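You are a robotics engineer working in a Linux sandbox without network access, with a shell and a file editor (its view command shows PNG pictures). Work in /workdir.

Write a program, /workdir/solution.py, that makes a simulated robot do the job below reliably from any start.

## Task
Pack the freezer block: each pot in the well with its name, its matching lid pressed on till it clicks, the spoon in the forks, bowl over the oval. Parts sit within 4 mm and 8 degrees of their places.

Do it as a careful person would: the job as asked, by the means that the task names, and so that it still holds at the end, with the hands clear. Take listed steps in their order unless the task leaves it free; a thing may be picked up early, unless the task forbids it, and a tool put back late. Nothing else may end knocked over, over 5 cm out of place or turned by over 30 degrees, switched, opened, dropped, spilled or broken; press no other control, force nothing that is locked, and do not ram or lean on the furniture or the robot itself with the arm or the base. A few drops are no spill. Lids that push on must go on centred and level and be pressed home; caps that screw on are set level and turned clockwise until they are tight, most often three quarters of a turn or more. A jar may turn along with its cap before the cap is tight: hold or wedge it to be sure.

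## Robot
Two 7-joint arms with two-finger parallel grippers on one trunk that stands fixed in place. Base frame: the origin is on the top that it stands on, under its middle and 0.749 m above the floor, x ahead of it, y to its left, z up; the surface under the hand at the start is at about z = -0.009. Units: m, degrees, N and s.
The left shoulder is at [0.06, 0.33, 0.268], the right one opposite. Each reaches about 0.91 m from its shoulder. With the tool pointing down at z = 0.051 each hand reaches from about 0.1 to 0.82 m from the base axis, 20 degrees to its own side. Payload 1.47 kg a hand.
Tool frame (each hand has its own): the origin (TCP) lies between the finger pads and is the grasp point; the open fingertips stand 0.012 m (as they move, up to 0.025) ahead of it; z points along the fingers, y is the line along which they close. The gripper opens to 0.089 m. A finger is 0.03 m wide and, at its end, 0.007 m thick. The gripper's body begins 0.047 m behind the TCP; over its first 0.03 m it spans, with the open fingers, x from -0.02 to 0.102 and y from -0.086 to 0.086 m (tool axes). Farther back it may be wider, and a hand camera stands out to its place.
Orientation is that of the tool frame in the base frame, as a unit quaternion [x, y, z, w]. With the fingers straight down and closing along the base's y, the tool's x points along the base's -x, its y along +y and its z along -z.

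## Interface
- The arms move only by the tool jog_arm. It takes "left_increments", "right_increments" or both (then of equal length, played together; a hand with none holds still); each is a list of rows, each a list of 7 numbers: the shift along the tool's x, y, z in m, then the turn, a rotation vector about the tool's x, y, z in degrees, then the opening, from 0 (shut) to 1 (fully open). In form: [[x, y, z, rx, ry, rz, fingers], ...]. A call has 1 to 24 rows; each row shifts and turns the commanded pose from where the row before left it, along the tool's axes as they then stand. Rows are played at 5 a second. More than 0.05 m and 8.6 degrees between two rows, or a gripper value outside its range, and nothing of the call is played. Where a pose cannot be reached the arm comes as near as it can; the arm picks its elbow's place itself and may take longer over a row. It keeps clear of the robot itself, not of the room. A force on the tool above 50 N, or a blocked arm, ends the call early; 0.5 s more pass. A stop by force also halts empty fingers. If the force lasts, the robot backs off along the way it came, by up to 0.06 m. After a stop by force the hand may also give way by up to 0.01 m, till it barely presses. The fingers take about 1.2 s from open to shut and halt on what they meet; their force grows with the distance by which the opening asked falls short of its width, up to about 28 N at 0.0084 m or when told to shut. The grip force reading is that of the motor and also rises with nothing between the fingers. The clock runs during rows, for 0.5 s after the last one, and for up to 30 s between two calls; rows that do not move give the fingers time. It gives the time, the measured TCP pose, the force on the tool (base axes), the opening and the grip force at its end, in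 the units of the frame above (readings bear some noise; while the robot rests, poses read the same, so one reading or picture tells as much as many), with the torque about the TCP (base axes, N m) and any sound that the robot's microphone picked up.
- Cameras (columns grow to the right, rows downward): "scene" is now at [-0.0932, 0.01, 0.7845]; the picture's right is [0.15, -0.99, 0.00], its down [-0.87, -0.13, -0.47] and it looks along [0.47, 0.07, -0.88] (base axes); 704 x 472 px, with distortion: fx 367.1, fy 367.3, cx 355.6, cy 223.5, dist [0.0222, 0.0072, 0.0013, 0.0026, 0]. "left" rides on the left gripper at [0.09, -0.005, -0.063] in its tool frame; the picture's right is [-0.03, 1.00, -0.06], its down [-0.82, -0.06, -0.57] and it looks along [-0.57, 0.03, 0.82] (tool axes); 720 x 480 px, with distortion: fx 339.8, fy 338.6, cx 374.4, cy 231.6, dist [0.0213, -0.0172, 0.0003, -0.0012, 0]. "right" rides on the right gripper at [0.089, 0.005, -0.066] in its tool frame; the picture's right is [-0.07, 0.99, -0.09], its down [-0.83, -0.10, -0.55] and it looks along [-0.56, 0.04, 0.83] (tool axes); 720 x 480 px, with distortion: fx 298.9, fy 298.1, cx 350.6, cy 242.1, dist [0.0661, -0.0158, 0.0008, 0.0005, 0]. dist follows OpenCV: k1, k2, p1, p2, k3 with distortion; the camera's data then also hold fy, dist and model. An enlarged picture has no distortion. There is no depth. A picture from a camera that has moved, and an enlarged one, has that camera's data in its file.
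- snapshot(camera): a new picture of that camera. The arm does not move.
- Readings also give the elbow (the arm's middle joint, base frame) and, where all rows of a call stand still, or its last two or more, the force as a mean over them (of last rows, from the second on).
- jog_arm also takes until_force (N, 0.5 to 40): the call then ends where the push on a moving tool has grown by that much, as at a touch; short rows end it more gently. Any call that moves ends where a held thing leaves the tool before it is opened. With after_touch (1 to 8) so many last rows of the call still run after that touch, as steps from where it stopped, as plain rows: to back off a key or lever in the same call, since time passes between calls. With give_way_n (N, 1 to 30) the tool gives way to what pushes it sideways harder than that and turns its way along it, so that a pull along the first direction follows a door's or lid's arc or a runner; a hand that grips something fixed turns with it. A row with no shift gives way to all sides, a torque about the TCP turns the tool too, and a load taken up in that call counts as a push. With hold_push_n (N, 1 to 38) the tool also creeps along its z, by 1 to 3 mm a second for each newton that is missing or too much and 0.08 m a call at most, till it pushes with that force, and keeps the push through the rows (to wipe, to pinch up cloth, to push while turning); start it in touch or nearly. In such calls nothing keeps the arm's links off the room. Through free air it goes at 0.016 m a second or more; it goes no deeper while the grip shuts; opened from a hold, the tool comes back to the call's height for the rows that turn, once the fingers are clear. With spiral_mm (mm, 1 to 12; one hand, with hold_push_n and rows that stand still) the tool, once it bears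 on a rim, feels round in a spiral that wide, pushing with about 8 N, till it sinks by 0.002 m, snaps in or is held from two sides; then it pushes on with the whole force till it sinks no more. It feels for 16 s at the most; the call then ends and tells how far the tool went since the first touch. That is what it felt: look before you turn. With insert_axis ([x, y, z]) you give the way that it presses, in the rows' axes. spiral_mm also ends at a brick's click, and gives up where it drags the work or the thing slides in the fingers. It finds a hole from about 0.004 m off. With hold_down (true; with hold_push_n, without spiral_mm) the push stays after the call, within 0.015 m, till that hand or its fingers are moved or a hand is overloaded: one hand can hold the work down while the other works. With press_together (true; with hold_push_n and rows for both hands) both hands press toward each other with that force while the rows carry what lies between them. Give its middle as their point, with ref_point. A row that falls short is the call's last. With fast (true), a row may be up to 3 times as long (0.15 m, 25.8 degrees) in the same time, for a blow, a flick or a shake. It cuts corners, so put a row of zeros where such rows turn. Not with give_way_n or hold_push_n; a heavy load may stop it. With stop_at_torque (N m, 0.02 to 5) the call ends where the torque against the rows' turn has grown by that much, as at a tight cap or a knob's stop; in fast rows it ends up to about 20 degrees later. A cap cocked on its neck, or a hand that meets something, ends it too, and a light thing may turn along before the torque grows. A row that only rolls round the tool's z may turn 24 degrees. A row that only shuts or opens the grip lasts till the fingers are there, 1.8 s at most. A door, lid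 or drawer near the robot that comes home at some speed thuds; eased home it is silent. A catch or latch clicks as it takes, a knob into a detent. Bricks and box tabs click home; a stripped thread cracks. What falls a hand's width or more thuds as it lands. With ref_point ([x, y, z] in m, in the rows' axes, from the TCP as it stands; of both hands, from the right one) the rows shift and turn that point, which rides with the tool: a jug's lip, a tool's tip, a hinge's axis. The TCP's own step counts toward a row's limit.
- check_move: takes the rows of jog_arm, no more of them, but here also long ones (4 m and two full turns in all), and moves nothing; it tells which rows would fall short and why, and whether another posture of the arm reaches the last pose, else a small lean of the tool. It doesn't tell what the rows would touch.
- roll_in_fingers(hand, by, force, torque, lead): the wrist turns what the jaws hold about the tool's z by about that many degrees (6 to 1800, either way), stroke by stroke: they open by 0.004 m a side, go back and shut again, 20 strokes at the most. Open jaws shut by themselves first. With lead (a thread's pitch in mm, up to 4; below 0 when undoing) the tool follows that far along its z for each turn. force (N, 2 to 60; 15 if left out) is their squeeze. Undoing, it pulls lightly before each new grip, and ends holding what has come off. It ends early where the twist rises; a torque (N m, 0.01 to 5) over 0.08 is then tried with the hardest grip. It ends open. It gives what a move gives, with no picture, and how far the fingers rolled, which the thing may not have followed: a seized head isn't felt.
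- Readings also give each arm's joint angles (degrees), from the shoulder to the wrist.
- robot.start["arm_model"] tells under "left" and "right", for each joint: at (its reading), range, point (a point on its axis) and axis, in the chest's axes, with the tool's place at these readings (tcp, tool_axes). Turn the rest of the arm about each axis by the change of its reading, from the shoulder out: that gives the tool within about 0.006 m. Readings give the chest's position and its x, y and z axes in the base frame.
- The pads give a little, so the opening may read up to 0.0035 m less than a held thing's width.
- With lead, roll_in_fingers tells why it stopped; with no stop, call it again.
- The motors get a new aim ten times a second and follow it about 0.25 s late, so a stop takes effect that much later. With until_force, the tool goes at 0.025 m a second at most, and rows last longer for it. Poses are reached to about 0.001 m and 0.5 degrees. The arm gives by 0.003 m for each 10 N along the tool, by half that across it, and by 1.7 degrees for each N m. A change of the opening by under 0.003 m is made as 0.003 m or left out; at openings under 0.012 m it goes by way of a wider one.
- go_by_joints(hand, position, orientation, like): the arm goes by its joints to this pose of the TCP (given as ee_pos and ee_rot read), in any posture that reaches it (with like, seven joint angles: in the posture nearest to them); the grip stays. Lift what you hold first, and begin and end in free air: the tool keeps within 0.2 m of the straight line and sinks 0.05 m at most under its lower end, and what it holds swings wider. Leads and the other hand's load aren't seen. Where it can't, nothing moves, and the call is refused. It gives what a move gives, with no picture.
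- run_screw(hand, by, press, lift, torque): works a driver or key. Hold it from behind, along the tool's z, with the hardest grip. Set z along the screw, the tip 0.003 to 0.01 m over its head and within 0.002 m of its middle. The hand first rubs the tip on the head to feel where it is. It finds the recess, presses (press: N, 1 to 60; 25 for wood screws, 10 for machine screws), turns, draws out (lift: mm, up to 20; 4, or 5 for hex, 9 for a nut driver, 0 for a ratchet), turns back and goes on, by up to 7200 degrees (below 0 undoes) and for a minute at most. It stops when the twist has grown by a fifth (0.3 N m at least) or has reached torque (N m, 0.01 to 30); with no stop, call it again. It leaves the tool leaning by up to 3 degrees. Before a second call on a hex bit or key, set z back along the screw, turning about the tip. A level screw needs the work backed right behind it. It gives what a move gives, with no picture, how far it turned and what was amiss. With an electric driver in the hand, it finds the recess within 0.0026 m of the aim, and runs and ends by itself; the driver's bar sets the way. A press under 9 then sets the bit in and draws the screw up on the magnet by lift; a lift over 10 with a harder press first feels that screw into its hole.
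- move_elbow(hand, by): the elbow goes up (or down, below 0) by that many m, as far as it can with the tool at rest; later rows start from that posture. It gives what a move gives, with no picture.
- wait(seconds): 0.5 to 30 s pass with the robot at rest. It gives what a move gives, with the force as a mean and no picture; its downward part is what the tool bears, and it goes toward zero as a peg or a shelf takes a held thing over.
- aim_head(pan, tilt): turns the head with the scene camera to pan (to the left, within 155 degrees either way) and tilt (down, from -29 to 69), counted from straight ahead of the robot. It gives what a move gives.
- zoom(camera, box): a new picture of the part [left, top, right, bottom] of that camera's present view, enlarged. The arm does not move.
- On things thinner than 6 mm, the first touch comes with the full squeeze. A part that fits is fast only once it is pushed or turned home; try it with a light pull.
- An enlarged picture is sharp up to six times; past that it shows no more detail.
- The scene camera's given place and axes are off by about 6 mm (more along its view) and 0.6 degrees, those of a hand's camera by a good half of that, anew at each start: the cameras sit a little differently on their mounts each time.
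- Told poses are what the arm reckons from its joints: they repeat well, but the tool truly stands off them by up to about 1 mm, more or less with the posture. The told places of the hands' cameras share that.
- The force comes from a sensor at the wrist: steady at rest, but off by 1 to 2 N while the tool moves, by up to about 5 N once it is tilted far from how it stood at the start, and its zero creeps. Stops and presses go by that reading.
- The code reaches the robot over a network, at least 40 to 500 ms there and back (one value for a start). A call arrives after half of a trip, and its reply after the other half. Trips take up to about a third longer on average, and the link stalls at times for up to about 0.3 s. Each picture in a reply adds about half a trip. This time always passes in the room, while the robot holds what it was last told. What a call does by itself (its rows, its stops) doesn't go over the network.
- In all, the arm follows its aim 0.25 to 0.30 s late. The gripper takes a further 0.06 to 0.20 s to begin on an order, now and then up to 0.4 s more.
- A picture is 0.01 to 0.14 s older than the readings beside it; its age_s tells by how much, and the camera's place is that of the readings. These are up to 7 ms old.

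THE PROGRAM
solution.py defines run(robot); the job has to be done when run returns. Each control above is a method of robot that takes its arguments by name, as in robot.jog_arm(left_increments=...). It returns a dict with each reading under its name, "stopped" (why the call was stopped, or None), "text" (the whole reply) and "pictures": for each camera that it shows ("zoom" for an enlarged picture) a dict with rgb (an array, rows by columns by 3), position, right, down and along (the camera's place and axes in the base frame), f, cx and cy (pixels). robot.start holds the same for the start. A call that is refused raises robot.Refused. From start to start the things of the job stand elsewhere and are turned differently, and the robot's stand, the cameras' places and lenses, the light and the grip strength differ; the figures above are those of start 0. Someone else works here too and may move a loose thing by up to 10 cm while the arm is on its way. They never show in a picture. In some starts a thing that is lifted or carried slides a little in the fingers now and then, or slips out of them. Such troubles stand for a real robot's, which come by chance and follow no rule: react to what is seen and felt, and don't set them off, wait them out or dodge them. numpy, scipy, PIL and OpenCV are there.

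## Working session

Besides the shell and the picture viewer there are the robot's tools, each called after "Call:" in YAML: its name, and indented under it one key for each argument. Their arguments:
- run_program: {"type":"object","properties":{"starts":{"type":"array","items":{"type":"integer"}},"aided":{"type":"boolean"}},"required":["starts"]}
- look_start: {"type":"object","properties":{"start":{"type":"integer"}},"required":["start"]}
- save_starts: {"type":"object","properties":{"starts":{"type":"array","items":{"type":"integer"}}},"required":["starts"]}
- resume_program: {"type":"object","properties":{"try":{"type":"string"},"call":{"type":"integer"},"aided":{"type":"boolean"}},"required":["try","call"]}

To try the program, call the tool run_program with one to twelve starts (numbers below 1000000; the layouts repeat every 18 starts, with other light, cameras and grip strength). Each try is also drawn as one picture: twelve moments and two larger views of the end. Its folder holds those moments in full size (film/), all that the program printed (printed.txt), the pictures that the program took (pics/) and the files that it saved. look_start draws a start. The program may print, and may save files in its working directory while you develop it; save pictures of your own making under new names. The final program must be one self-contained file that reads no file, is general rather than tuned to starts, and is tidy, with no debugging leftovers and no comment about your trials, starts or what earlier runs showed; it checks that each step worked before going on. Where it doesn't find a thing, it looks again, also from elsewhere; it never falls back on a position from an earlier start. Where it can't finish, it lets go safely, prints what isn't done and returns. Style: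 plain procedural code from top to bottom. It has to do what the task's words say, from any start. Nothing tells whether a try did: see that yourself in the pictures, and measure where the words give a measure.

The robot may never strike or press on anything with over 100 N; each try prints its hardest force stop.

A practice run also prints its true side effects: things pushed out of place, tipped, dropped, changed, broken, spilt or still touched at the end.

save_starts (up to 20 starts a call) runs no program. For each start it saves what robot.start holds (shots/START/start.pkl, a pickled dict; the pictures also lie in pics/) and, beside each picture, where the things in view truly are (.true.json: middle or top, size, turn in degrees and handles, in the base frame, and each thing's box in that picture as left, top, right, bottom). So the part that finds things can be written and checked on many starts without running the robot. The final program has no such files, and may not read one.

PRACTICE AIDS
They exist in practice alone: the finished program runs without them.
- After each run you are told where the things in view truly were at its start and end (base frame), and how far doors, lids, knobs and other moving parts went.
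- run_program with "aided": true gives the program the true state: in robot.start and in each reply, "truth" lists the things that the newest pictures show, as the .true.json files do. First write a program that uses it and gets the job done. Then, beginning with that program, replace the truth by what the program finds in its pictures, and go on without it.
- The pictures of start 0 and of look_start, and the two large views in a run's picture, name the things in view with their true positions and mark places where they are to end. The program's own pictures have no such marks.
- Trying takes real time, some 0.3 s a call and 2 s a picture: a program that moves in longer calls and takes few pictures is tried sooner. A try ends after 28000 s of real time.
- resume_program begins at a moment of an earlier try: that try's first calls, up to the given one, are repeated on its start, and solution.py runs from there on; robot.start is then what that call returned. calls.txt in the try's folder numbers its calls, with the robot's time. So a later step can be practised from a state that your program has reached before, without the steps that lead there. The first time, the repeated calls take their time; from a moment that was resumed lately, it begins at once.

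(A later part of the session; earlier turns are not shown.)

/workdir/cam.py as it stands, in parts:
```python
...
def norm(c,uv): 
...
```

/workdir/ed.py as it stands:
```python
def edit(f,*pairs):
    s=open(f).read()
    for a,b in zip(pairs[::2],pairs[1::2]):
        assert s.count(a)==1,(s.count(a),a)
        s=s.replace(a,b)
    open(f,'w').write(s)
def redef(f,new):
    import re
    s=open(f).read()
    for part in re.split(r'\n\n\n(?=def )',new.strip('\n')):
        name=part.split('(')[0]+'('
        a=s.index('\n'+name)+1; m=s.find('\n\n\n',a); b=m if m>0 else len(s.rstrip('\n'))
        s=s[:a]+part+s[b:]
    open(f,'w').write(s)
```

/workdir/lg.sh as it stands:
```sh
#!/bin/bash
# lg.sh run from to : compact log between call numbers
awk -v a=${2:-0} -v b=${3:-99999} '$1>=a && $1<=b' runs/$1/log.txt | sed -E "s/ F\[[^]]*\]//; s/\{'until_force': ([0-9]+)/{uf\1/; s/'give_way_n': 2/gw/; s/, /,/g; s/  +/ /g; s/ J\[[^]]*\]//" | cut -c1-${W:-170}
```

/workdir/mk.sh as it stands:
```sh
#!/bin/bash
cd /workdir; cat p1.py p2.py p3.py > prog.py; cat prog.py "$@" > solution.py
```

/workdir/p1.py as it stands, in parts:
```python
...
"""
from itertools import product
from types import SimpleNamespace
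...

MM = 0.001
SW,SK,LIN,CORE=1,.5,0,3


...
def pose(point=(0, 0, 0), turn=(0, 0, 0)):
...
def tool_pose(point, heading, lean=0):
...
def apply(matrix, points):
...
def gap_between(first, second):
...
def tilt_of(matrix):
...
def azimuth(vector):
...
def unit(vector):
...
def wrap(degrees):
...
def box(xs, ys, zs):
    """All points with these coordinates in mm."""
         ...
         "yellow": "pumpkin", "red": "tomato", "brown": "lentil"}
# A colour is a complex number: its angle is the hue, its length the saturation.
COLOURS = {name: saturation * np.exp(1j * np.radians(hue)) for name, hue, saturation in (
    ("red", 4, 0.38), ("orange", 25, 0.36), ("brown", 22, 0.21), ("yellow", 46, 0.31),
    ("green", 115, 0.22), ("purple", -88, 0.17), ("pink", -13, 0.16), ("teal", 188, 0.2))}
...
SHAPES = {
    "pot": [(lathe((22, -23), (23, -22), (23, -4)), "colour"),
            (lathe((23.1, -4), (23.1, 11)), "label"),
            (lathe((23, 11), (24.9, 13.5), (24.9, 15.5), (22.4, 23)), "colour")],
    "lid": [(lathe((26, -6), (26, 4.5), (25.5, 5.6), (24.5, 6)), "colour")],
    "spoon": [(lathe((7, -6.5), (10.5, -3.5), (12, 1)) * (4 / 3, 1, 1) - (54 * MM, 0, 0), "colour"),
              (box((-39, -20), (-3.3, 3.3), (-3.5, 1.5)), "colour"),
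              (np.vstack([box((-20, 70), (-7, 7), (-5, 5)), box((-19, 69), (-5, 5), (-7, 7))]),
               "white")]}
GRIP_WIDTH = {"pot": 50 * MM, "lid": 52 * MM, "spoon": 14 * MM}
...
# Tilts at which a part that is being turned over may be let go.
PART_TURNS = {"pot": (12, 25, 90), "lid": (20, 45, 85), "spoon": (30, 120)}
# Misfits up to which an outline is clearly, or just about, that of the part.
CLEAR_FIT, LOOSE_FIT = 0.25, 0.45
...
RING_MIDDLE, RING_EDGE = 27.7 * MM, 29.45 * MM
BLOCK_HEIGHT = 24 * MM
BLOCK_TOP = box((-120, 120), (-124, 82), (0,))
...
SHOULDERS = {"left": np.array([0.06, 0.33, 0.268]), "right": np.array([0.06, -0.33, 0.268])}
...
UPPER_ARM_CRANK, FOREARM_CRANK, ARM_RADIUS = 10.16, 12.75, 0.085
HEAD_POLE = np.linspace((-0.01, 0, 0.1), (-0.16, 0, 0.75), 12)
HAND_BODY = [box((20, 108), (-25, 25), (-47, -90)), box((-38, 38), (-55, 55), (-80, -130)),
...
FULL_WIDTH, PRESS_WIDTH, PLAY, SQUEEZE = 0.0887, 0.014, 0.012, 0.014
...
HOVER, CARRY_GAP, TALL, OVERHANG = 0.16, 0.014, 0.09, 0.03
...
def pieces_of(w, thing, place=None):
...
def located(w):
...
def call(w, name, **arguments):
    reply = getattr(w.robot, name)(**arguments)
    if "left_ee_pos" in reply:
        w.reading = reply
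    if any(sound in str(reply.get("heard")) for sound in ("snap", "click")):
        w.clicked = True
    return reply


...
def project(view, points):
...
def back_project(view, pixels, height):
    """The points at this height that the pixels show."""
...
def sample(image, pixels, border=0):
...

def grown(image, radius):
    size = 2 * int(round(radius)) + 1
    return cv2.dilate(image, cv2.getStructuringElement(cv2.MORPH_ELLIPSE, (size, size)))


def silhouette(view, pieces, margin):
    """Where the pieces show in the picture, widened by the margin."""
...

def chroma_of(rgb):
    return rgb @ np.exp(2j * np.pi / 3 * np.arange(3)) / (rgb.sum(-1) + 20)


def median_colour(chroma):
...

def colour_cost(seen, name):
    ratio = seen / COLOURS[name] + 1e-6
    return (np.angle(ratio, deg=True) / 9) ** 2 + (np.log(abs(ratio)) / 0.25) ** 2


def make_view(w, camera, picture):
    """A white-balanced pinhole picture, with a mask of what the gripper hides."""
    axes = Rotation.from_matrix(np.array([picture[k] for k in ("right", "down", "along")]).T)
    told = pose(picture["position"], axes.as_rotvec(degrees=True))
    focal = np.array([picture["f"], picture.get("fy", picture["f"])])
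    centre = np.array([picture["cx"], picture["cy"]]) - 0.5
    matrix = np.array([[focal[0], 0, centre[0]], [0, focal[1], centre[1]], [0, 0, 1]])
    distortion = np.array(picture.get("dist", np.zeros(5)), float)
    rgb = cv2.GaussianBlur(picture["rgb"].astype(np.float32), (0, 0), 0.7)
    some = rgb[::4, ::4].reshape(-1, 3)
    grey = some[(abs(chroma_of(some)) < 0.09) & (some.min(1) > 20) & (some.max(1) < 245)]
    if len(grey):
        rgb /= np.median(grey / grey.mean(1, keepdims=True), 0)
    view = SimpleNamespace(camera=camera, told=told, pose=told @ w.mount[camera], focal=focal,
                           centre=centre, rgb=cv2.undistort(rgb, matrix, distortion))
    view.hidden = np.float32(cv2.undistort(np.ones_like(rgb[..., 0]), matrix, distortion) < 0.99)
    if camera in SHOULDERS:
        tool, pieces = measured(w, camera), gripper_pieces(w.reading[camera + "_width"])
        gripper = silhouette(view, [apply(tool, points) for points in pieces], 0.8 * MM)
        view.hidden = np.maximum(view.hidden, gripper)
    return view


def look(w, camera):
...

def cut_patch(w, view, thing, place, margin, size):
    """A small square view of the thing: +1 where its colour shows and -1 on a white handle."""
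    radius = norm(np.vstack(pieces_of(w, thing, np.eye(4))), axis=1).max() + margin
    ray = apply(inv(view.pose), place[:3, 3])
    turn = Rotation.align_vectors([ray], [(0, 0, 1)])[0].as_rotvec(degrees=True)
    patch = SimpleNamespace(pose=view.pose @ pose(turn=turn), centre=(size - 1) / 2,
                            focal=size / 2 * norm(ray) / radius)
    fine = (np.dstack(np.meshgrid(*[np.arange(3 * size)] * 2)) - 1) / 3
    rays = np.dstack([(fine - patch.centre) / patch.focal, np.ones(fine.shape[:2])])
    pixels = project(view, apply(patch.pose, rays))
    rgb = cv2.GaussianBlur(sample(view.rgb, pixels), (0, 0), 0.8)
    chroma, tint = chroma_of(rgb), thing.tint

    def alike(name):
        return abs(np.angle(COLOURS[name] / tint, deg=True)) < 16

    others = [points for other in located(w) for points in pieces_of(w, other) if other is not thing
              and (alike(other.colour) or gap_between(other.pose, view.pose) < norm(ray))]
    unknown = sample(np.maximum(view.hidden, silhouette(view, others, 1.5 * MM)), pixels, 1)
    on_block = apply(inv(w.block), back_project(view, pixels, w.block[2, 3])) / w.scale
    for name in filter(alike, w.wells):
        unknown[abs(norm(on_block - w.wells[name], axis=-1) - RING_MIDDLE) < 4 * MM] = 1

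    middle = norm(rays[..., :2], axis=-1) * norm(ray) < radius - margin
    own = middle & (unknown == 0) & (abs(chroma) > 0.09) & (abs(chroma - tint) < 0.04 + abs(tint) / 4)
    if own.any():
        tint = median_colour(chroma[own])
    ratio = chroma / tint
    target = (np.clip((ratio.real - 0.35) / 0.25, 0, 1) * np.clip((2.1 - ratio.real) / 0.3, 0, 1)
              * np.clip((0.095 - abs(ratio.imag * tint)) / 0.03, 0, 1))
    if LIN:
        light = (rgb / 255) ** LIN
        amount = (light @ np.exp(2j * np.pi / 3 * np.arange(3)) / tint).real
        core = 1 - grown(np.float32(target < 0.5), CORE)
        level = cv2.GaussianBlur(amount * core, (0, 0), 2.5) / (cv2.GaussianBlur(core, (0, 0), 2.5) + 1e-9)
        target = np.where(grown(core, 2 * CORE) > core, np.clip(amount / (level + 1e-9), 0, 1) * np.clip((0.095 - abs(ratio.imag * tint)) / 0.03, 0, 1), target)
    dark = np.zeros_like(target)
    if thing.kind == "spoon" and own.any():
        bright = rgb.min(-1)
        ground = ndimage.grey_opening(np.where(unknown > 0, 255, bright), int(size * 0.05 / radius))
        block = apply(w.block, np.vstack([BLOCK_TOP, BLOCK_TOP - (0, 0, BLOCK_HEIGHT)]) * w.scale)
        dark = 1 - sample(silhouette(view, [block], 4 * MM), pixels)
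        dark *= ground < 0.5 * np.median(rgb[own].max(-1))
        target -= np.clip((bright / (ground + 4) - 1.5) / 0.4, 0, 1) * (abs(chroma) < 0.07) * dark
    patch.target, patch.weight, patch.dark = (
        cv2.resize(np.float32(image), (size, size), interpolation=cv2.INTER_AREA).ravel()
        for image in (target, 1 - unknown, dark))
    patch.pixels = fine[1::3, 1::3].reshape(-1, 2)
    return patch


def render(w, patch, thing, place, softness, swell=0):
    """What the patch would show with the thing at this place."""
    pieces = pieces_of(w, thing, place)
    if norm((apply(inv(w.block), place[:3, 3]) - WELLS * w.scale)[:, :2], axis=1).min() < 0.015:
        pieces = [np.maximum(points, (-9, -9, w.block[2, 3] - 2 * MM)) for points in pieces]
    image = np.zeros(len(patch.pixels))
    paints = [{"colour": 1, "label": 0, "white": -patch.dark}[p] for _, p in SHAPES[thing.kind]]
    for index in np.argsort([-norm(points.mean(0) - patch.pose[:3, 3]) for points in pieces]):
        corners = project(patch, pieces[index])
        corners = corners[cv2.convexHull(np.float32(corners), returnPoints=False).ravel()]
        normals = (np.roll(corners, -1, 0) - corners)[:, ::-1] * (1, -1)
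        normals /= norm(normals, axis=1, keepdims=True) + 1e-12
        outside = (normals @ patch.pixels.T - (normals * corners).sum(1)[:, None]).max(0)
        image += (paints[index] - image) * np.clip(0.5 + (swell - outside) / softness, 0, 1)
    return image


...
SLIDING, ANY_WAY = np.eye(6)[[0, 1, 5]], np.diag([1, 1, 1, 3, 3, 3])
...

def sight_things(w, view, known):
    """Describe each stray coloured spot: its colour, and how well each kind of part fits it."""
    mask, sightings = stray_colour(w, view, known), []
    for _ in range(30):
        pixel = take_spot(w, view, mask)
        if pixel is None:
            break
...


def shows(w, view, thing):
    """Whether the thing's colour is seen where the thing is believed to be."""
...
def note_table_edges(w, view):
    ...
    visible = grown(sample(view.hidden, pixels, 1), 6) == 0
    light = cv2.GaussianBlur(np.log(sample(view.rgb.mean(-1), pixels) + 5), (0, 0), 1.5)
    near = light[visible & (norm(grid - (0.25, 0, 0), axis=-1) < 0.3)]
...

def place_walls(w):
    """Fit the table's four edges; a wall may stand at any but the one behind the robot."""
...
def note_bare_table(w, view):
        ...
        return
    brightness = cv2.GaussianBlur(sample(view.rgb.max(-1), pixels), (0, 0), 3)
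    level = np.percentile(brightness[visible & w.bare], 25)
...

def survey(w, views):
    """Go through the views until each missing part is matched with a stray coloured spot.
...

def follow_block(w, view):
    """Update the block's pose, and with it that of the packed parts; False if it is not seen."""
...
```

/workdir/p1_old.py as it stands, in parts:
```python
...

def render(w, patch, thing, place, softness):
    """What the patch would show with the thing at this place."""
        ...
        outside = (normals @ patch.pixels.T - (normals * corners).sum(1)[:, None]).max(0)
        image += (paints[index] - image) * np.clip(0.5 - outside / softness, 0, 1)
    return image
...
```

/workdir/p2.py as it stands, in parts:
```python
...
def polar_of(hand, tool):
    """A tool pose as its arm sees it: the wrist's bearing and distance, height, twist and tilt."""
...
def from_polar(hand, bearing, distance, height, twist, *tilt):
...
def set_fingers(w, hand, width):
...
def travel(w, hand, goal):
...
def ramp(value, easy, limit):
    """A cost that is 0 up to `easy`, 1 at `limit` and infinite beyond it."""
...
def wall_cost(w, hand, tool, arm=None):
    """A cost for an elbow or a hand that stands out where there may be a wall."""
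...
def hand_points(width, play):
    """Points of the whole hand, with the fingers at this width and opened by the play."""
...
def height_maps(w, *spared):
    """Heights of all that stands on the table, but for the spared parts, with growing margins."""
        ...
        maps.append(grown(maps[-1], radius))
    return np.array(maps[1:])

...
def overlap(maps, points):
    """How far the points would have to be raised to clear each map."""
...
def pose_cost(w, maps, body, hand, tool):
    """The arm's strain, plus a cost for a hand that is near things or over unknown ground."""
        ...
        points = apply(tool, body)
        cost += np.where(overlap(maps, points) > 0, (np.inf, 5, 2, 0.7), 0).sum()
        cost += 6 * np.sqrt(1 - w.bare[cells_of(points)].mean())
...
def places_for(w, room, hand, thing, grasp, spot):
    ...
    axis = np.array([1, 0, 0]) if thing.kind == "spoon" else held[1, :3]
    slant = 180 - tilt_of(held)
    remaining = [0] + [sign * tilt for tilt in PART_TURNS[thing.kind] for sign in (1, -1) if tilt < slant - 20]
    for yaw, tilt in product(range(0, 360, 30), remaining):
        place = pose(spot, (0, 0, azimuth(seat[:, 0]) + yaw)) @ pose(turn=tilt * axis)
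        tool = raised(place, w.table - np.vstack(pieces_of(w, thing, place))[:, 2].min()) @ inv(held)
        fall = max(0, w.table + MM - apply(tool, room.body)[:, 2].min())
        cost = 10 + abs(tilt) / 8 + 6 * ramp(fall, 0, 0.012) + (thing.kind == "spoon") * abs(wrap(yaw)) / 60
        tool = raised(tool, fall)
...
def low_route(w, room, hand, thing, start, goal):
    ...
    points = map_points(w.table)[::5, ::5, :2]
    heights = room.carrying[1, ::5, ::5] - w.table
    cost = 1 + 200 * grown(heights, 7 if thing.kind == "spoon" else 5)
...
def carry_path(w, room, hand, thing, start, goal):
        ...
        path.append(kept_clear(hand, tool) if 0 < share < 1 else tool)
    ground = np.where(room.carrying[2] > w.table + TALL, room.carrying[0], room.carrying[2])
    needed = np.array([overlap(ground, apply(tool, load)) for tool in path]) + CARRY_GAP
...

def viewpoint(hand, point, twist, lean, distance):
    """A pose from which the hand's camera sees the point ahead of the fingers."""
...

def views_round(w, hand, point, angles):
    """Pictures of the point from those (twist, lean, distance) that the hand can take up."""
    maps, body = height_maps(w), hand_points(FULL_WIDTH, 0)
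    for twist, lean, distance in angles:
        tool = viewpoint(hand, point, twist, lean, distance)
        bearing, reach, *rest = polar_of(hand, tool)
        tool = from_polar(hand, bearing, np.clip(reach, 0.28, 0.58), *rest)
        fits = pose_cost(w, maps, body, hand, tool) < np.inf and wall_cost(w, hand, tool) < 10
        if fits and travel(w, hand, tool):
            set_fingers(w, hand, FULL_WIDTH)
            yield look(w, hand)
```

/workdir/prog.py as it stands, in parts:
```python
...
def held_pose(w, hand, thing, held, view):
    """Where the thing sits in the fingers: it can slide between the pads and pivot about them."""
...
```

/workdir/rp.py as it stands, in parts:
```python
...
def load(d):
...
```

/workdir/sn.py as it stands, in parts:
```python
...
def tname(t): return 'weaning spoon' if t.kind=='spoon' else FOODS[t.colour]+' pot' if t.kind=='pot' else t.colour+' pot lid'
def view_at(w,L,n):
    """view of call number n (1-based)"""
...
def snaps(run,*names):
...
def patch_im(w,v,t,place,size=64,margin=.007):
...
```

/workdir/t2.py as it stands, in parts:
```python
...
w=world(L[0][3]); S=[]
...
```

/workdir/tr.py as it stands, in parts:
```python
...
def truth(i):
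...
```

```bash
cd /workdir && cp p1.py p1_old.py && cp p2.py p2_old.py && cp p3.py p3_old.py && cat > q.py <<'E'
from ed import *
edit('p1.py','SW,SK,LIN,CORE=1,.5,0,3\n','')
edit('p1.py','''def chroma_of(rgb):
    return rgb @ np.exp(2j * np.pi / 3 * np.arange(3)) / (rgb.sum(-1) + 20)''','''def chroma_of(rgb):
    return rgb @ PRIMARIES / (rgb.sum(-1) + 20)''',
'''# A colour is a complex number: its angle is the hue, its length the saturation.
''','''# A colour is a complex number: its angle is the hue, its length the saturation.
PRIMARIES = np.exp(2j * np.pi / 3 * np.arange(3))
''','''def cut_patch(w, view''','''def coverage(rgb, tint):
    """The share of each pixel that this colour covers; at an edge it is taken in linear light."""
    ratio = chroma_of(rgb) / tint
    same_hue = np.clip((0.095 - abs(ratio.imag * tint)) / 0.03, 0, 1)
    share = np.clip((ratio.real - 0.35) / 0.25, 0, 1) * np.clip((2.1 - ratio.real) / 0.3, 0, 1)
    core = 1 - grown(np.float32(share * same_hue < 0.5), 3)
    amount = ((rgb / 255) ** 2.2 @ PRIMARIES / tint).real
    level = blurred(amount * core, 2.5) / (blurred(core, 2.5) + 1e-9) + 1e-9
    return same_hue * np.where(grown(core, 6) > core, np.clip(amount / level, 0, 1), share)


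def cut_patch(w, view''','''def grown(image, radius):''','''def blurred(image, sigma):
    return cv2.GaussianBlur(image, (0, 0), sigma)


def grown(image, radius):''',
'cv2.GaussianBlur(picture["rgb"].astype(np.float32), (0, 0), 0.7)','blurred(np.float32(picture["rgb"]), 0.7)',
'cv2.GaussianBlur(np.log(sample(view.rgb.mean(-1), pixels) + 5), (0, 0), 1.5)','blurred(np.log(sample(view.rgb.mean(-1), pixels) + 5), 1.5)',
'cv2.GaussianBlur(sample(view.rgb.max(-1), pixels), (0, 0), 3)','blurred(sample(view.rgb.max(-1), pixels), 3)',
'softness, swell=0):','softness):','0.5 + (swell - outside) / softness','0.5 - outside / softness')
redef('p1.py','''
def cut_patch(w, view, thing, place, margin, size):
    """A small square view of the thing: +1 where its colour shows and -1 on a white handle."""
    radius = norm(np.vstack(pieces_of(w, thing, np.eye(4))), axis=1).max() + margin
    ray = apply(inv(view.pose), place[:3, 3])
    turn = Rotation.align_vectors([ray], [(0, 0, 1)])[0].as_rotvec(degrees=True)
    patch = SimpleNamespace(pose=view.pose @ pose(turn=turn), centre=(size - 1) / 2,
                            focal=size / 2 * norm(ray) / radius)
    fine = (np.dstack(np.meshgrid(*[np.arange(3 * size)] * 2)) - 1) / 3
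    rays = np.dstack([(fine - patch.centre) / patch.focal, np.ones(fine.shape[:2])])
    pixels = project(view, apply(patch.pose, rays))
    rgb = blurred(sample(view.rgb, pixels), 0.8)

    alike = [name for name in COLOURS if abs(np.angle(COLOURS[name] / thing.tint, deg=True)) < 16]
    others = [points for other in located(w) for points in pieces_of(w, other) if other is not thing
              and (other.colour in alike or gap_between(other.pose, view.pose) < norm(ray))]
    unknown = sample(np.maximum(view.hidden, silhouette(view, others, 1.5 * MM)), pixels, 1)
    on_block = apply(inv(w.block), back_project(view, pixels, w.block[2, 3])) / w.scale
    for name in w.wells.keys() & alike:
        unknown[abs(norm(on_block - w.wells[name], axis=-1) - RING_MIDDLE) < 4 * MM] = 1

    chroma, middle = chroma_of(rgb), norm(rays[..., :2], axis=-1) * norm(ray) < radius - margin
    own = middle & (unknown == 0) & resembles(chroma, thing.tint)
    target = coverage(rgb, median_colour(chroma[own]) if own.any() else thing.tint)
    dark = np.zeros_like(target)
    if thing.kind == "spoon":
        bright = rgb.min(-1)
        ground = ndimage.grey_opening(np.where(unknown > 0, 255, bright), int(size * 0.05 / radius))
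        block = apply(w.block, np.vstack([BLOCK_TOP, BLOCK_TOP - (0, 0, BLOCK_HEIGHT)]) * w.scale)
        dark = (1 - sample(silhouette(view, [block], 4 * MM), pixels)) * (ground < 0.5 * bright.max())
        target -= np.clip((bright / (ground + 4) - 1.5) / 0.4, 0, 1) * (abs(chroma) < 0.07) * dark
    patch.target, patch.weight, patch.dark = (
        cv2.resize(np.float32(image), (size, size), interpolation=cv2.INTER_AREA).ravel()
        for image in (target, 1 - unknown, dark))
    patch.pixels = fine[1::3, 1::3].reshape(-1, 2)
    return patch


def fit_pose(w, thing, views, place, freedoms, stiffness=0.02):
    """Move the thing along the freedoms (rows: mm and degrees) until its outline fits the views.

    Gives the pose and the misfit, which is the share of the thing's area that does not agree.
    """
    change = np.zeros(len(freedoms))

    def changed(x):
        twist = x @ freedoms
        return pose(place[:3, 3] + twist[:3] * MM, twist[3:]) @ pose(-place[:3, 3]) @ place

    def errors(x):
        images = [(render(w, patch, thing, changed(x), softness) - patch.target) * patch.weight
                  for patch in patches]
        return np.concatenate(images + [stiffness * x])

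    for margin, size, softness in ((0.018, 32, 2.5), (0.007, 64, 1.3)):
        size += size // 2 * (thing.kind == "spoon")
        patches = [cut_patch(w, view, thing, changed(change), margin, size) for view in views]
        change = least_squares(errors, change, x_scale=4, ftol=2e-4, max_nfev=20).x
    wrong = area = 5
    for patch in patches:
        image = render(w, patch, thing, changed(change), softness)
        near = grown(abs(image).reshape(size, size), size / 12).ravel()
        wrong += (abs(image - patch.target) * near) @ patch.weight
        area += abs(image) @ patch.weight
    return changed(change), wrong / area
''')
edit('p1.py','''def colour_cost(''','''def resembles(chroma, tint):
    return (abs(chroma) > 0.09) & (abs(chroma - tint) < 0.04 + abs(tint) / 4)


def colour_cost(''')
E
python3 q.py && ./mk.sh && cat t1.py | head -50; echo; cat t2.py | head -50; cat x8.py | head -20; grep -h REFUSED runs/016*/log.txt | cut -c1-60 | head; python3 - <<'E'
import json,glob,collections
c=collections.Counter()
for f in glob.glob('/workdir/shots/*/pics/*scene.true.json'):
    d=json.load(open(f)); d=d if isinstance(d,list) else d.get('things',d)
    for t in d: c[(t['name'].split()[-1],t.get('tilt'))]+=1
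print(c)
E
```

```text
from p1 import *
from tr import *
import time,sys
def world(s):
    return SimpleNamespace(reading=s,mount={c:np.eye(4) for c in('left','right','scene')},things=[],scale=1,wells={})
if __name__=='__main__':
  for i in range(60):
    s=start(i); w=world(s); b=truth(i)['freezer block']; t=time.time()
    v=make_view(w,'scene',s['pictures']['scene']); sc=b['size'][0]/.24
    B,k=search_block(v,b['foot_top_z'][0]+.024*sc); c=apply(B,[0,-.021*k,0])
    e=norm(c[:2]-b['centre'][:2]); dy=wrap(azimuth(B[:,0])-b['yaw'])
    if e>.02 or abs(dy)>3 or abs(k-sc)>.04: print(i,round(e*1e3),round(dy),round(k-sc,2),time.time()-t)

from p1 import *
from tr import *
from t1 import world
import time,sys,pickle
L=pickle.load(open('runs/005_start0/log.pkl','rb'))
w=world(L[0][3]); S=[]
w.block=None
for t,c,p,r in [L[-1]]+[l for l in L if l[0]=='cal']:
    w.reading=r; t0=time.time(); v=make_view(w,c,p); f=spot_block(w,v)
    if f is None: print(t,c,None); continue
    B,k,e=f; print(t,c,'dist' in p,B[:3,3].round(4),round(azimuth(B[:,0]),2),round(k,3),len(e.wells),e.free,round(time.time()-t0,2), np.round(r[c+'_ee_pos'],3) if c!='scene' else '')
    S.append((v,e)); w.block,w.scale=B,k
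t0=time.time(); print(adjust_cameras(w,S),time.time()-t0, w.block[:3,3],azimuth(w.block[:,0]),w.scale,w.table)
for c,m in w.mount.items(): print(c,m[:3,3]*1e3,turn_between(np.eye(4),m))
name_wells(w,S); print(w.wells)
pickle.dump(w,open('w0.pkl','wb'))


def run(robot):
    w=SimpleNamespace(robot=robot,reading=robot.start,clicked=False); h='left' if robot.start['left_ee_pos'][2]<.2 else 'right'
    w.aim={h:measured(w,h)}; w.opening={h:.014/FULL_WIDTH}
    def say(s): r=w.reading; print(s,r['time_s'],r[h+'_ee_pos'],r[h+'_contact_force'],r[h+'_torque'],r.get('heard'),(r['stopped'] or '')[:20],[(t['centre'],t['foot_top_z']) for t in robot.snapshot(camera=h)['truth'] if norm(np.array(t['centre'][:2])-r[h+'_ee_pos'][:2])<.01])
    say('start')
    for f in (22,28,34,40):
        move(w,h,[raised(w.aim[h],-.034)],.0015,until_force=f); say(f)
    move(w,h,[w.aim[h]]*15,hold_push_n=30); say('hold30')
    move(w,h,[w.aim[h]]*15,hold_push_n=38); say('hold38')
    a=w.aim[h]; move(w,h,[pose((*(.002*direction(t)),0))@a for t in range(0,720,45)]+[a],hold_push_n=25); say('wiggle')
412 761s    REFUSED go_by_joints it found no way there; noth
412 761s    REFUSED go_by_joints it found no way there; noth
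713 1326s    REFUSED go_by_joints it found no way there; not
559 865s    REFUSED go_by_joints it found no way there; noth
559 865s    REFUSED go_by_joints it found no way there; noth
560 866s    REFUSED go_by_joints it found no way there; noth
Counter({('pot', 0): 353, ('lid', 0): 344, ('block', 0): 60, ('spoon', 0): 60, ('calendar', 0): 18})
```

```bash
cd /workdir && cat tr.py; python3 - <<'E'
from tr import *
for i in range(18):
    T=truth(i)
    for k in T:
        if 'calendar' in k: print(i,k,T[k]['centre'],T[k]['size'])
E
W=200 ./lg.sh 016_start0 412 413 | grep -E "SWING|PLAN"; grep -E "^71[35] " runs/016_start0/log.txt | grep -E "SWING|PLAN" | cut -c1-200
cat > q.py <<'E'
from sn import *
import sys
for run in ('016_start0','016_start11','016_start13'):
    R={}
    for n,w,a,T in snaps(run,'track'):
        if run[-2:]=='13' and n>725: break
        hand,t=a; v=look(w,hand)
        TT={x['name']:x for x in w.L[n][2]['truth']}; tt=TT.get(tname(t),T.get(tname(t)))
        if tilt_of(t.pose)>1 or tt['tilt']: continue
        p,m=fit_pose(w,t,[v],t.pose,SLIDING if t.kind=='spoon' else SLIDING[:2])
        R.setdefault(t.kind,[]).append([*((p[:2,3]-tt['centre'][:2])*1e3),m])
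    for k,r in R.items(): r=np.array(r); print(run,k,len(r),r.mean(0),r.std(0),abs(r).max(0))
E
python3 q.py
```

```text
import json,pickle,numpy as np
def truth(i):
    T={}
    for c in ('scene','left','right'):
        for t in json.load(open(f'shots/{i}/pics/000_{c}.true.json'))['things']: T[t['name']]=t
    return T
def start(i): return pickle.load(open(f'shots/{i}/start.pkl','rb'))
2 desk calendar [0.662, 0.458, 0.059] [0.13, 0.084, 0.13]
4 desk calendar [0.649, 0.578, 0.053] [0.122, 0.079, 0.122]
8 desk calendar [0.629, 0.739, 0.056] [0.127, 0.082, 0.127]
15 desk calendar [0.556, 0.559, 0.068] [0.14, 0.09, 0.14]
16 desk calendar [0.637, 0.439, 0.059] [0.12, 0.078, 0.12]
412 761s SWING FAILED [77.46,0.48,0.17,-107.46,0.0,-20.0,0.0] right [364.0,57.9,155.0] w61.5
412 761s SWING FAILED [78.2,0.46,0.17,61.8,0.0,20.0,0.0] right [364.0,57.9,155.0] w61.5
713 1326s   SWING FAILED [-79.5, 0.5, 0.15, 119.5, -0.0, -10.0, -0.0] left [404.8, 236.7, 488.0] w14.0 F[0.5, 0.3, -0.9] J[18, -26, 1, 102, -6, 92, 28]
715 1329s PLAN lentil lid ('left', [-74.74, 0.49, 0.02, 104.74, -0.0, -20.0, -0.0])
016_start0 pot 14 [-2.49  0.4   0.1 ] [7.98 0.77 0.2 ] [31.24  2.57  0.81]
016_start0 lid 14 [ 0.1  -0.26  0.04] [0.32 0.4  0.03] [0.72 0.99 0.12]
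016_start0 spoon 2 [-1.05  0.51  0.12] [1.68 0.05 0.01] [2.72 0.56 0.13]
016_start11 pot 12 [-0.08  0.26  0.05] [0.21 0.48 0.01] [0.35 1.08 0.06]
016_start11 lid 12 [-0.39 -0.64  0.04] [0.89 0.92 0.02] [1.92 2.91 0.1 ]
016_start11 spoon 1 [-1.84 -0.24  0.06] [0. 0. 0.] [1.84 0.24 0.06]
016_start13 pot 12 [-0.26 -0.57  0.05] [0.36 0.5  0.01] [0.97 1.31 0.08]
016_start13 lid 24 [-0.41 -0.24  0.07] [0.66 0.64 0.04] [1.61 1.41 0.15]
016_start13 spoon 1 [-1.93  0.16  0.09] [0. 0. 0.] [1.93 0.16 0.09]
```

```bash
cd /workdir && W=150 ./lg.sh 016_start0 | grep -B2 -A4 -E "track.*TUMBLED" | head -12; cat > q.py <<'E'
from ed import *
s=open('p1.py').read(); a=s.index('def coverage('); b=s.index('def cut_patch(')
s=s[:a]+'''def coverage(mask, amount):
    """The mask with its edges put where the amount, in linear light, is half of that inside."""
    core = 1 - grown(np.float32(mask < 0.5), 3)
    level = blurred(amount * core, 2.5) / (blurred(core, 2.5) + 1e-9) + 1e-9
    return np.where(grown(core, 6) > core, np.clip(amount / level, 0, 1), mask)


def colour_mask(rgb, tint):
    ratio = chroma_of(rgb) / tint
    same_hue = np.clip((0.095 - abs(ratio.imag * tint)) / 0.03, 0, 1)
    strong = np.clip((ratio.real - 0.35) / 0.25, 0, 1) * np.clip((2.1 - ratio.real) / 0.3, 0, 1)
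    return same_hue * coverage(same_hue * strong, (rgb ** GAMMA @ PRIMARIES / tint).real)


'''+s[b:]
open('p1.py','w').write(s)
edit('p1.py','target = coverage(rgb,','target = colour_mask(rgb,','''        target -= np.clip((bright / (ground + 4) - 1.5) / 0.4, 0, 1) * (abs(chroma) < 0.07) * dark
''','''        white = np.clip((bright / (ground + 4) - 1.5) / 0.4, 0, 1)
        if SHARP: white = coverage(white, bright ** GAMMA - ground ** GAMMA)
        target -= white * (abs(chroma) < 0.07) * dark
''','MM = 0.001\n','MM = 0.001\nSHARP=1\n','PRIMARIES = np','GAMMA = 2.2\nPRIMARIES = np')
E
python3 q.py; ./mk.sh; cat > q.py <<'E'
from sn import *
import sys
for run in ('016_start0','016_start11','016_start13'):
    for n,w,a,T in snaps(run,'track','held_pose'):
        if run[-2:]=='13' and n>705: break
        hand,t=a[:2]
        if t.kind!='spoon': continue
        held=len(a)>2; k=n if held else n+1
        v=view_at(w,w.L,k); tt={x['name']:x for x in w.L[k-1][2]['truth']}.get(tname(t),T.get(tname(t)))
        out=[]
        for prog.SHARP in (0,1):
            if held: held_pose(w,hand,t,a[2],v); p=t.pose; m=0
            else: p,m=fit_pose(w,t,[v],t.pose,SLIDING)
            out+=[(p[:3,3]-tt['centre'])@p[:3,:3]*1e3,round(wrap(azimuth(p[:,0])-tt['yaw']),1),round(m,2)]
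        print(run,n,held,*out)
E
python3 q.py
```

```text
435 803s PLAN lentil pot ('left',[-1.75,0.55,0.04,1.75,0.0,0.0,0.0])
436 803s track lentil pot [606.1,312.7,13.9] tilt 0.0 err [0.1,-0.3,-0.1] truetilt 0 0.04
438 806s track lentil pot [606.1,312.7,13.9] tilt 0.0 TUMBLED err [-53.9,17.7,-0.1] truetilt 0 1.07
438 806s pick False left [606.3,312.6,92.3] w62.0
447 823s INSPECT True lentil pot [659.2,295.2,14.4] tilt 1.1 TUMBLED err [-0.8,0.2,0.4] truetilt 0 0.05
449 833s PLAN lentil pot ('left',[-3.33,0.6,0.04,-66.67,0.0,0.0,-0.0])
450 833s track lentil pot [659.7,295.1,14.4] tilt 1.1 err [-0.3,0.1,0.4] truetilt 0 0.05
--
907 1734s PLAN lentil lid ('left',[-61.83,0.46,0.02,31.83,0.0,-0.0,0.0])
908 1734s track lentil lid [280.1,-79.4,1.2] tilt 1.7 err [2.1,-0.4,4.2] truetilt 180 0.18
910 1737s track lentil lid [280.1,-79.4,1.2] tilt 1.7 TUMBLED err [2.1,-0.4,4.2] truetilt 180 0.52
910 1737s pick False left [279.7,-79.2,62.3] w65.3
016_start0 956 False [ 0.63  0.55 -0.3 ] 0.5 0.1 [ 0.63  0.52 -0.3 ] 0.3 0.14
016_start0 958 False [-2.72  0.47 -0.3 ] 0.3 0.13 [-1.86  0.44 -0.3 ] 0.2 0.16
016_start0 969 True [-0.02  0.2  -0.85] -0.6 0 [-0.02  0.2  -0.85] -0.6 0
016_start11 480 False [-1.71 -0.71  0.76] -0.1 0.06 [-2.45 -0.8   0.76] 0.2 0.09
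016_start13 703 False [-1.92  0.2   0.01] 0.1 0.09 [-3.3   0.25  0.01] 0.1 0.1
```

```bash
cd /workdir && cat > q.py <<'E'
from sn import *
C=[]
for run in ('016_start0','016_start11','016_start13'):
    for n,w,a,T in snaps(run,'track','held_pose','inspect'):
        t=a[0] if len(a)==1 else a[1]
        if t.kind!='spoon' or (run[-2:]=='13' and n>705) or (run[-2:]=='11' and n>481): continue
        ks=[n] if len(a)>2 else [n+1] if len(a)==2 else [k+1 for k in range(n,n+(7 if run[-1]=='3' else 3)) if w.L[k][0]=='snapshot']
        for k in ks:
            v=view_at(w,w.L,k); tt={x['name']:x for x in w.L[k-1][2]['truth']}.get(tname(t),T.get(tname(t)))
            C.append((w,t,v,pose(tt['centre'],(0,0,tt['yaw']))))
ims=[patch_im(w,v,t,P,96) for w,t,v,P in C]
cv2.imwrite('v/a.png',np.vstack([np.hstack(ims[i:i+3]) for i in (0,3,6)]))
for e,c in ((69,5),(67.5,5),(67,4)):
  prog.SHAPES['spoon'][2]=(np.vstack([box((-20,70),(-c,c),(-c,c)),box((50-e,e),(-7,7),(-c,c)),box((50-e,e),(-c,c),(-7,7))]),'white')
  for prog.SHARP in (0,1):
    R=[]
    for w,t,v,P in C:
        p,m=fit_pose(w,t,[v],P,SLIDING); R.append([*((inv(P)@p)[:2,3]*1e3),m])
    print(e,c,prog.SHARP,*np.round(np.array(R).T,2)[[0,2]])
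E
python3 q.py
```

```text
69 5 0 [ 0.62 -1.67  3.13 -1.06 -0.22 -1.94  0.27 -0.26  0.16] [0.1  0.13 0.16 0.06 0.13 0.09 0.07 0.14 0.22]
69 5 1 [ 0.6  -1.67  3.13 -1.81 -0.17 -3.18  0.21 -0.38  0.21] [0.14 0.16 0.16 0.09 0.18 0.1  0.1  0.19 0.26]
67.5 5 0 [ 0.4  -2.71  2.33 -0.37 -0.2  -1.19  0.32 -0.27  0.12] [0.09 0.12 0.16 0.06 0.13 0.09 0.07 0.14 0.22]
67.5 5 1 [ 0.42 -2.64  2.33 -1.16 -0.14 -2.6   0.27 -0.38  0.18] [0.14 0.15 0.16 0.09 0.18 0.1  0.1  0.18 0.26]
67 4 0 [ 0.16 -1.42  2.13  0.42 -0.21 -0.27  0.35 -0.24 -0.13] [0.08 0.1  0.17 0.07 0.12 0.1  0.08 0.15 0.21]
67 4 1 [ 0.23 -1.43  2.13 -0.27 -0.1  -1.6   0.26 -0.37  0.12] [0.13 0.13 0.17 0.08 0.16 0.09 0.08 0.15 0.24]
```

View /workdir/v/a.png

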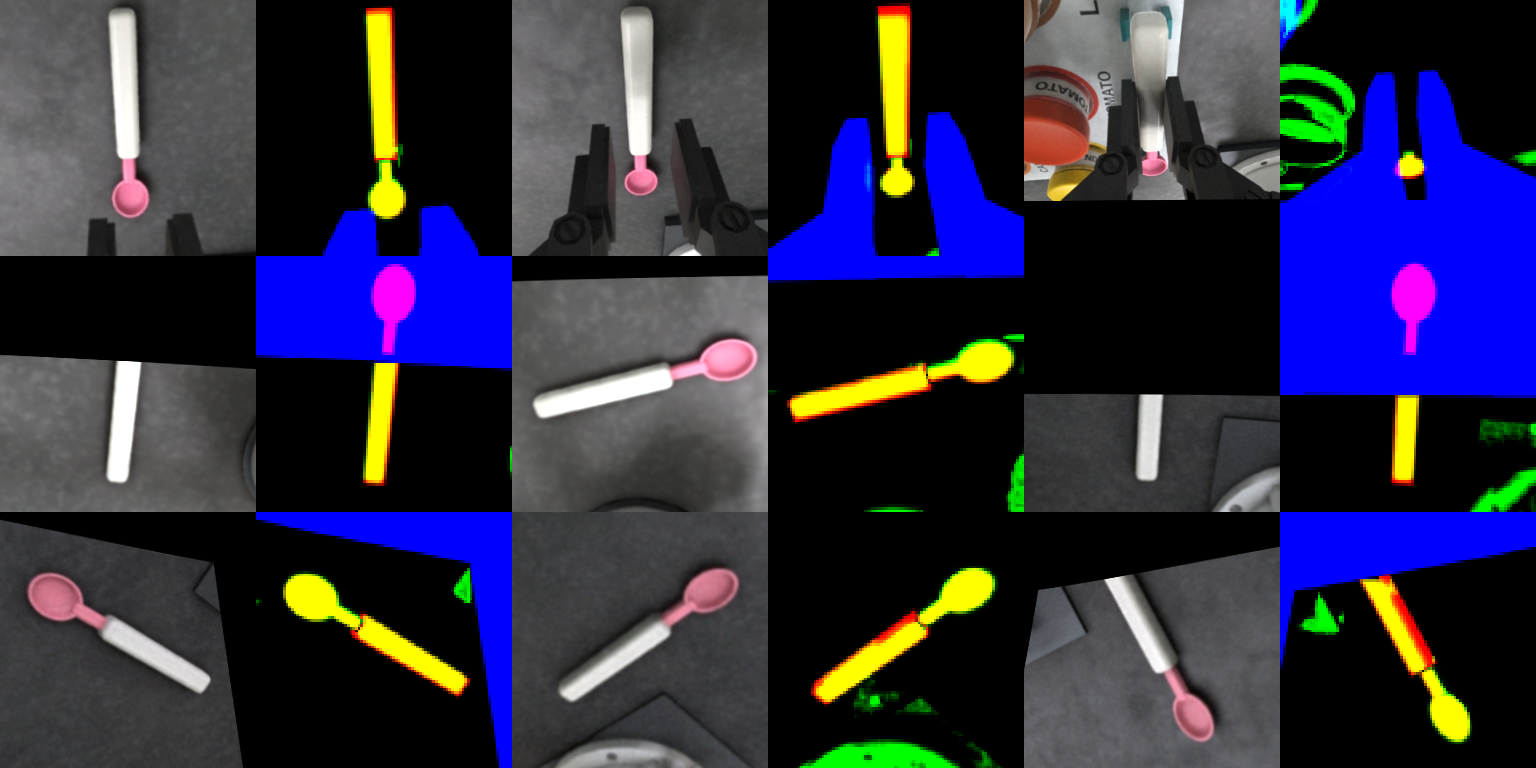

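```bash
cd /workdir && cat > q.py <<'E'
from ed import *
edit('p1.py','SHARP=1\n','','''        white = np.clip((bright / (ground + 4) - 1.5) / 0.4, 0, 1)
        if SHARP: white = coverage(white, bright ** GAMMA - ground ** GAMMA)
        target -= white * (abs(chroma) < 0.07) * dark
''','''        target -= np.clip((bright / (ground + 4) - 1.5) / 0.4, 0, 1) * (abs(chroma) < 0.07) * dark
''','GAMMA = 2.2\n','',
'''(np.vstack([box((-20, 70), (-7, 7), (-5, 5)), box((-19, 69), (-5, 5), (-7, 7))]),
               "white")]}''','''(np.vstack([box((-20, 70), (-4, 4), (-4, 4)), box((-17, 67), (-7, 7), (-4, 4)),
                          box((-17, 67), (-4, 4), (-7, 7))]), "white")]}''',
'"lid": (20, 45, 85)','"lid": (20, 45, 62)',
'''    if any(sound in str(reply.get("heard")) for sound in ("snap", "click")):
        w.clicked = True
''','''    if w.current and any(sound in str(reply.get("heard")) for sound in ("snap", "click")):
        w.current.clicked = True
    w.blockages += "blocked" in str(reply.get("stopped"))
''',
'HEAD_POLE = ','CAMERA, CAMERA_AXIS = np.array([0.09, 0, -0.064]), np.array([-0.47, 0, 0.88])\nHEAD_POLE = ',
'def sight_things(w, view, known):','def sight_things(w, view, mask):','mask, sightings = stray_colour(w, view, known), []','sightings = []')
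s=open('p1.py').read(); a=s.index('def coverage('); b=s.index('def cut_patch(')
s=s[:a]+'''def colour_mask(rgb, tint):
    """The share of each pixel that this colour covers; at an edge it is taken in linear light."""
    ratio = chroma_of(rgb) / tint
    same_hue = np.clip((0.095 - abs(ratio.imag * tint)) / 0.03, 0, 1)
    strong = np.clip((ratio.real - 0.35) / 0.25, 0, 1) * np.clip((2.1 - ratio.real) / 0.3, 0, 1)
    core = 1 - grown(np.float32(same_hue * strong < 0.5), 3)
    amount = (rgb ** 2.2 @ PRIMARIES / tint).real
    level = blurred(amount * core, 2.5) / (blurred(core, 2.5) + 1e-9) + 1e-9
    return same_hue * np.where(grown(core, 6) > core, np.clip(amount / level, 0, 1), strong)


'''+s[b:]
open('p1.py','w').write(s)
redef('p1.py','''
def stray_colour(w, view, known, centres, radius):
    """A mask of the colour near the centres that the known things don't account for."""
    chroma = chroma_of(view.rgb)
    mask = (abs(chroma) > 0.1) & (abs(np.angle(chroma / COLOURS["teal"], deg=True)) > 48)
    pieces = [points for thing in known for points in pieces_of(w, thing)]
    mask &= np.maximum(view.hidden, silhouette(view, pieces, 6 * MM)) == 0
    points = back_project(view, np.argwhere(mask)[:, ::-1], w.table)
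    mask[mask] = norm((points[:, None] - centres)[..., :2], axis=-1).min(1) < radius
    return np.uint8(mask)


def survey(w, views, ignored=()):
    """Go through the views until each missing part is matched with a stray coloured spot."""
    wanted, sightings, matches = [thing for thing in w.things if thing.pose is None], [], []
    for view in views:
        known = [*located(w), *ignored, *(seen for seen in sightings if seen.misfit < CLEAR_FIT)]
        fresh = sight_things(w, view, stray_colour(w, view, known, list(SHOULDERS.values()), 0.82))
        ranked, sightings = sorted(sightings + fresh, key=lambda seen: seen.misfit), []
        for seen in ranked:
            if all(gap_between(seen.pose, other.pose) > 0.04 for other in sightings):
                sightings.append(seen)
        matches = match_things(wanted, sightings, np.inf)
        if sum(thing.tumbled or seen.fits[thing.kind][1] < CLEAR_FIT for thing, seen in matches) == len(wanted):
            break
    for thing, seen in matches:
        thing.pose, misfit = seen.fits[thing.kind]
        thing.tumbled = thing.tumbled or misfit > CLEAR_FIT
        thing.tint = thing.tint if thing.tumbled else seen.tint
    place_walls(w)
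''')
edit('p1.py','def survey(w','''def match_things(things, sightings, worst_fit):
    """Pairs of a thing and the sighting that has its colour and its outline."""
    costs = np.full((len(things), len(sightings)), 40.0)
    for (row, thing), (column, seen) in product(enumerate(things), enumerate(sightings)):
        misfit = seen.fits.get(thing.kind, (None, np.inf))[1]
        if misfit < worst_fit:
            costs[row, column] = min(40, colour_cost(seen.tint, thing.colour) + 30 * np.tanh(2 * misfit))
    return [(things[row], sightings[column]) for row, column in zip(*linear_sum_assignment(costs))
            if costs[row, column] < 40]


def survey(w''','def follow_block(','''def notice_moves(w, view):
    """Give their new places to parts that have left the old ones; True if there were any."""
    gone = [thing for thing in located(w) if not thing.held and not shows(w, view, thing)]
    if not gone:
        return False
    mask = stray_colour(w, view, located(w), [thing.pose[:3, 3] for thing in gone], 0.15)
    moves = [(thing, seen) for thing, seen in match_things(gone, sight_things(w, view, mask), CLEAR_FIT)
             if seen.kind == thing.kind and resembles(seen.tint, thing.tint)]
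    for thing, seen in moves:
        thing.pose, thing.packed = seen.pose, False
    return bool(moves)


def follow_block(''')

edit('p2.py','return np.array(maps[1:])','return np.array(maps)','(np.inf, 5, 2, 0.7)','(np.inf, 40, 5, 2, 0.7)',
'room.carrying[1, ::5','room.carrying[2, ::5','np.where(room.carrying[2] > w.table + TALL, room.carrying[0], room.carrying[2])','np.where(room.carrying[3] > w.table + TALL, room.carrying[1], room.carrying[3])',
'''    remaining = [0] + [sign * tilt for tilt in PART_TURNS[thing.kind] for sign in (1, -1) if tilt < slant - 20]
    for yaw, tilt in product(range(0, 360, 30), remaining):
''','''    tilts = [0, round(slant, -1), *(tilt for tilt in PART_TURNS[thing.kind] if tilt < slant - 20)]
    for yaw, tilt in product(range(0, 360, 30), {*tilts, *np.negative(tilts)}):
''','slant = 180 - tilt_of(held)','slant = tilt_of(thing.pose)',
'cost = 10 + abs(tilt) / 8 + 6 * ramp(fall, 0, 0.012) + (thing.kind == "spoon") * abs(wrap(yaw)) / 60','''cost = 10 + abs(tilt) / 4 + 8 * ramp(fall, 0, 0.022 if slant > 150 else 0.012)
        cost += (thing.kind == "spoon") * abs(wrap(yaw)) / 60''')
s=open('p2.py').read(); a=s.index('def viewpoint(')
s=s[:a]+'''def views_round(w, hand, point, angles):
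    """Pictures of the point from those (twist, lean, distance) that the hand can take up."""
    maps, body = height_maps(w), hand_points(FULL_WIDTH, 0)
    for twist, lean, distance in angles:
        tool = tool_pose(point, azimuth(point - SHOULDERS[hand]) + twist, lean)
        bearing, reach, *rest = polar_of(hand, tool @ pose((-0.01, 0, -distance)))
        tool = from_polar(hand, bearing, np.clip(reach, 0.24, 0.58), *rest)
        aimed = unit(apply(inv(tool), point) - CAMERA) @ CAMERA_AXIS > 0.92
        in_sight = overlap(maps[2], np.linspace(apply(tool, CAMERA), point, 20)[:-5]) < 0
        fits = pose_cost(w, maps, body, hand, tool) < 40 and wall_cost(w, hand, tool) < 10
        if aimed and in_sight and fits and travel(w, hand, tool):
            set_fingers(w, hand, FULL_WIDTH)
            yield look(w, hand)


def close_views(w, point):
    """Up to three pictures of the point from different sides, by whichever hands can take them."""
    hands = sorted(SHOULDERS, key=lambda hand: abs(norm((point - SHOULDERS[hand])[:2]) - 0.42))
    rounds = (views_round(w, hand, point, product((-twist, 0, twist), [lean], [0.165]))
              for twist, lean in ((115, -8), (70, 22), (50, -25), (30, 40)) for hand in hands)
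    return list(islice(chain.from_iterable(rounds), 3))
'''
open('p2.py','w').write(s)
edit('p1.py','import product','import chain, islice, product')
E
python3 q.py; ./mk.sh; cat t3.py
```

```text
import prog
from prog import *
from tr import *
from t1 import world
from mont import mont
import time,sys
prog.in_reach=lambda *a:True; prog.travel=lambda *a:True
def tname(t): return 'weaning spoon' if t.kind=='spoon' else FOODS[t.colour]+' pot' if t.kind=='pot' else t.colour+' pot lid'
def make(i):
    s=start(i); w=world(s); T=truth(i); b=T['freezer block']; w.scale=b['size'][0]/.24; w.table=b['foot_top_z'][0]
    w.block=pose((*b['centre'][:2],w.table+.024*w.scale),(0,0,b['yaw']))@pose((0,.021*w.scale,0))
    w.aim={h:lookout(h,0) for h in SHOULDERS}
    w.wells=pickle.load(open('w0.pkl','rb')).wells
    w.things=[SimpleNamespace(kind=k,colour=c,tint=COLOURS[c],pose=None,tumbled=False,packed=False,tried=[]) for k,c in [*product(('pot','lid'),FOODS),('spoon','pink')]]
    for t in w.things:
        if tname(t) in T: t.pose=pose(T[tname(t)]['centre'],(0,0,T[tname(t)]['yaw'])); t.pose=raised(t.pose,w.table-np.vstack(pieces_of(w,t))[:,2].min())
    on=apply(inv(w.block),map_points(w.table))/w.scale-BLOCK_TOP.mean(0); w.bare=(abs(on[...,:2])<np.ptp(BLOCK_TOP,axis=0)[:2]/2+.06).all(-1)
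    v=make_view(w,'scene',s['pictures']['scene']); w.edge_counts=np.zeros((360,120)); [note_table_edges(w,make_view(w,c,s['pictures'][c])) for c in w.mount]; place_walls(w); note_bare_table(w,v); return w,v
if __name__=='__main__':
  ims=[]
  for i in map(int,sys.argv[2:]):
    w,v=make(i); im=sample(v.rgb,project(v,map_points(w.table))); im=np.clip(255*(im/255)**.7,0,255); im[~w.bare]*=(1,.7,.7); im[abs(overhang(w,map_points(0)))<.003]=(0,0,255); im=np.ascontiguousarray(im.astype(np.uint8)[...,::-1])
    px=lambda p:np.int32(np.transpose(cells_of(np.array(p))[::-1])).copy()
    out=[]; t0=time.time()
    for t in located(w):
        p=plan_pick(w,t)
        if p is None: out.append(tname(t)+' NONE'); continue
        h,g=p; room=room_for(w,t); body=room.body; held=inv(g)@t.pose
        for c,goal,seat in sorted(places_for(w,room,h,t,g,free_spot(w,room,h,t)),key=lambda p:p[0]):
            path,pc=carry_path(w,room,h,t,g,goal)
            if pc<np.inf: break
        out.append('%s%s%d:%.0f+%.0f+%.0f%s^%d'%(t.kind[0],h[0].upper(),round(polar_of(h,g)[5]),pose_cost(w,room.gripping,body,h,g),c,pc,'' if seat else 'RELAY',1e3*(max(q[2,3] for q in path)-g[2,3])))
        col=(255,255,0) if h=='left' else (0,255,255)
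        cv2.polylines(im,[px([q[:3,3] for q in path])],False,col,1)
        cv2.polylines(im,[px(apply(g,[(0,-.04,.02),(0,.04,.02),(0,0,.02),(.04,0,.02)]))],False,col,2)
        t.pose=seat_of(w,t)
    print(i,' '.join(out),round(time.time()-t0),len(body)); im=np.ascontiguousarray(im[::-1,::-1]); cv2.putText(im,str(i),(5,30),0,1,(0,255,255),2); ims.append(im)
  mont(sys.argv[1],ims,3,.72)
```

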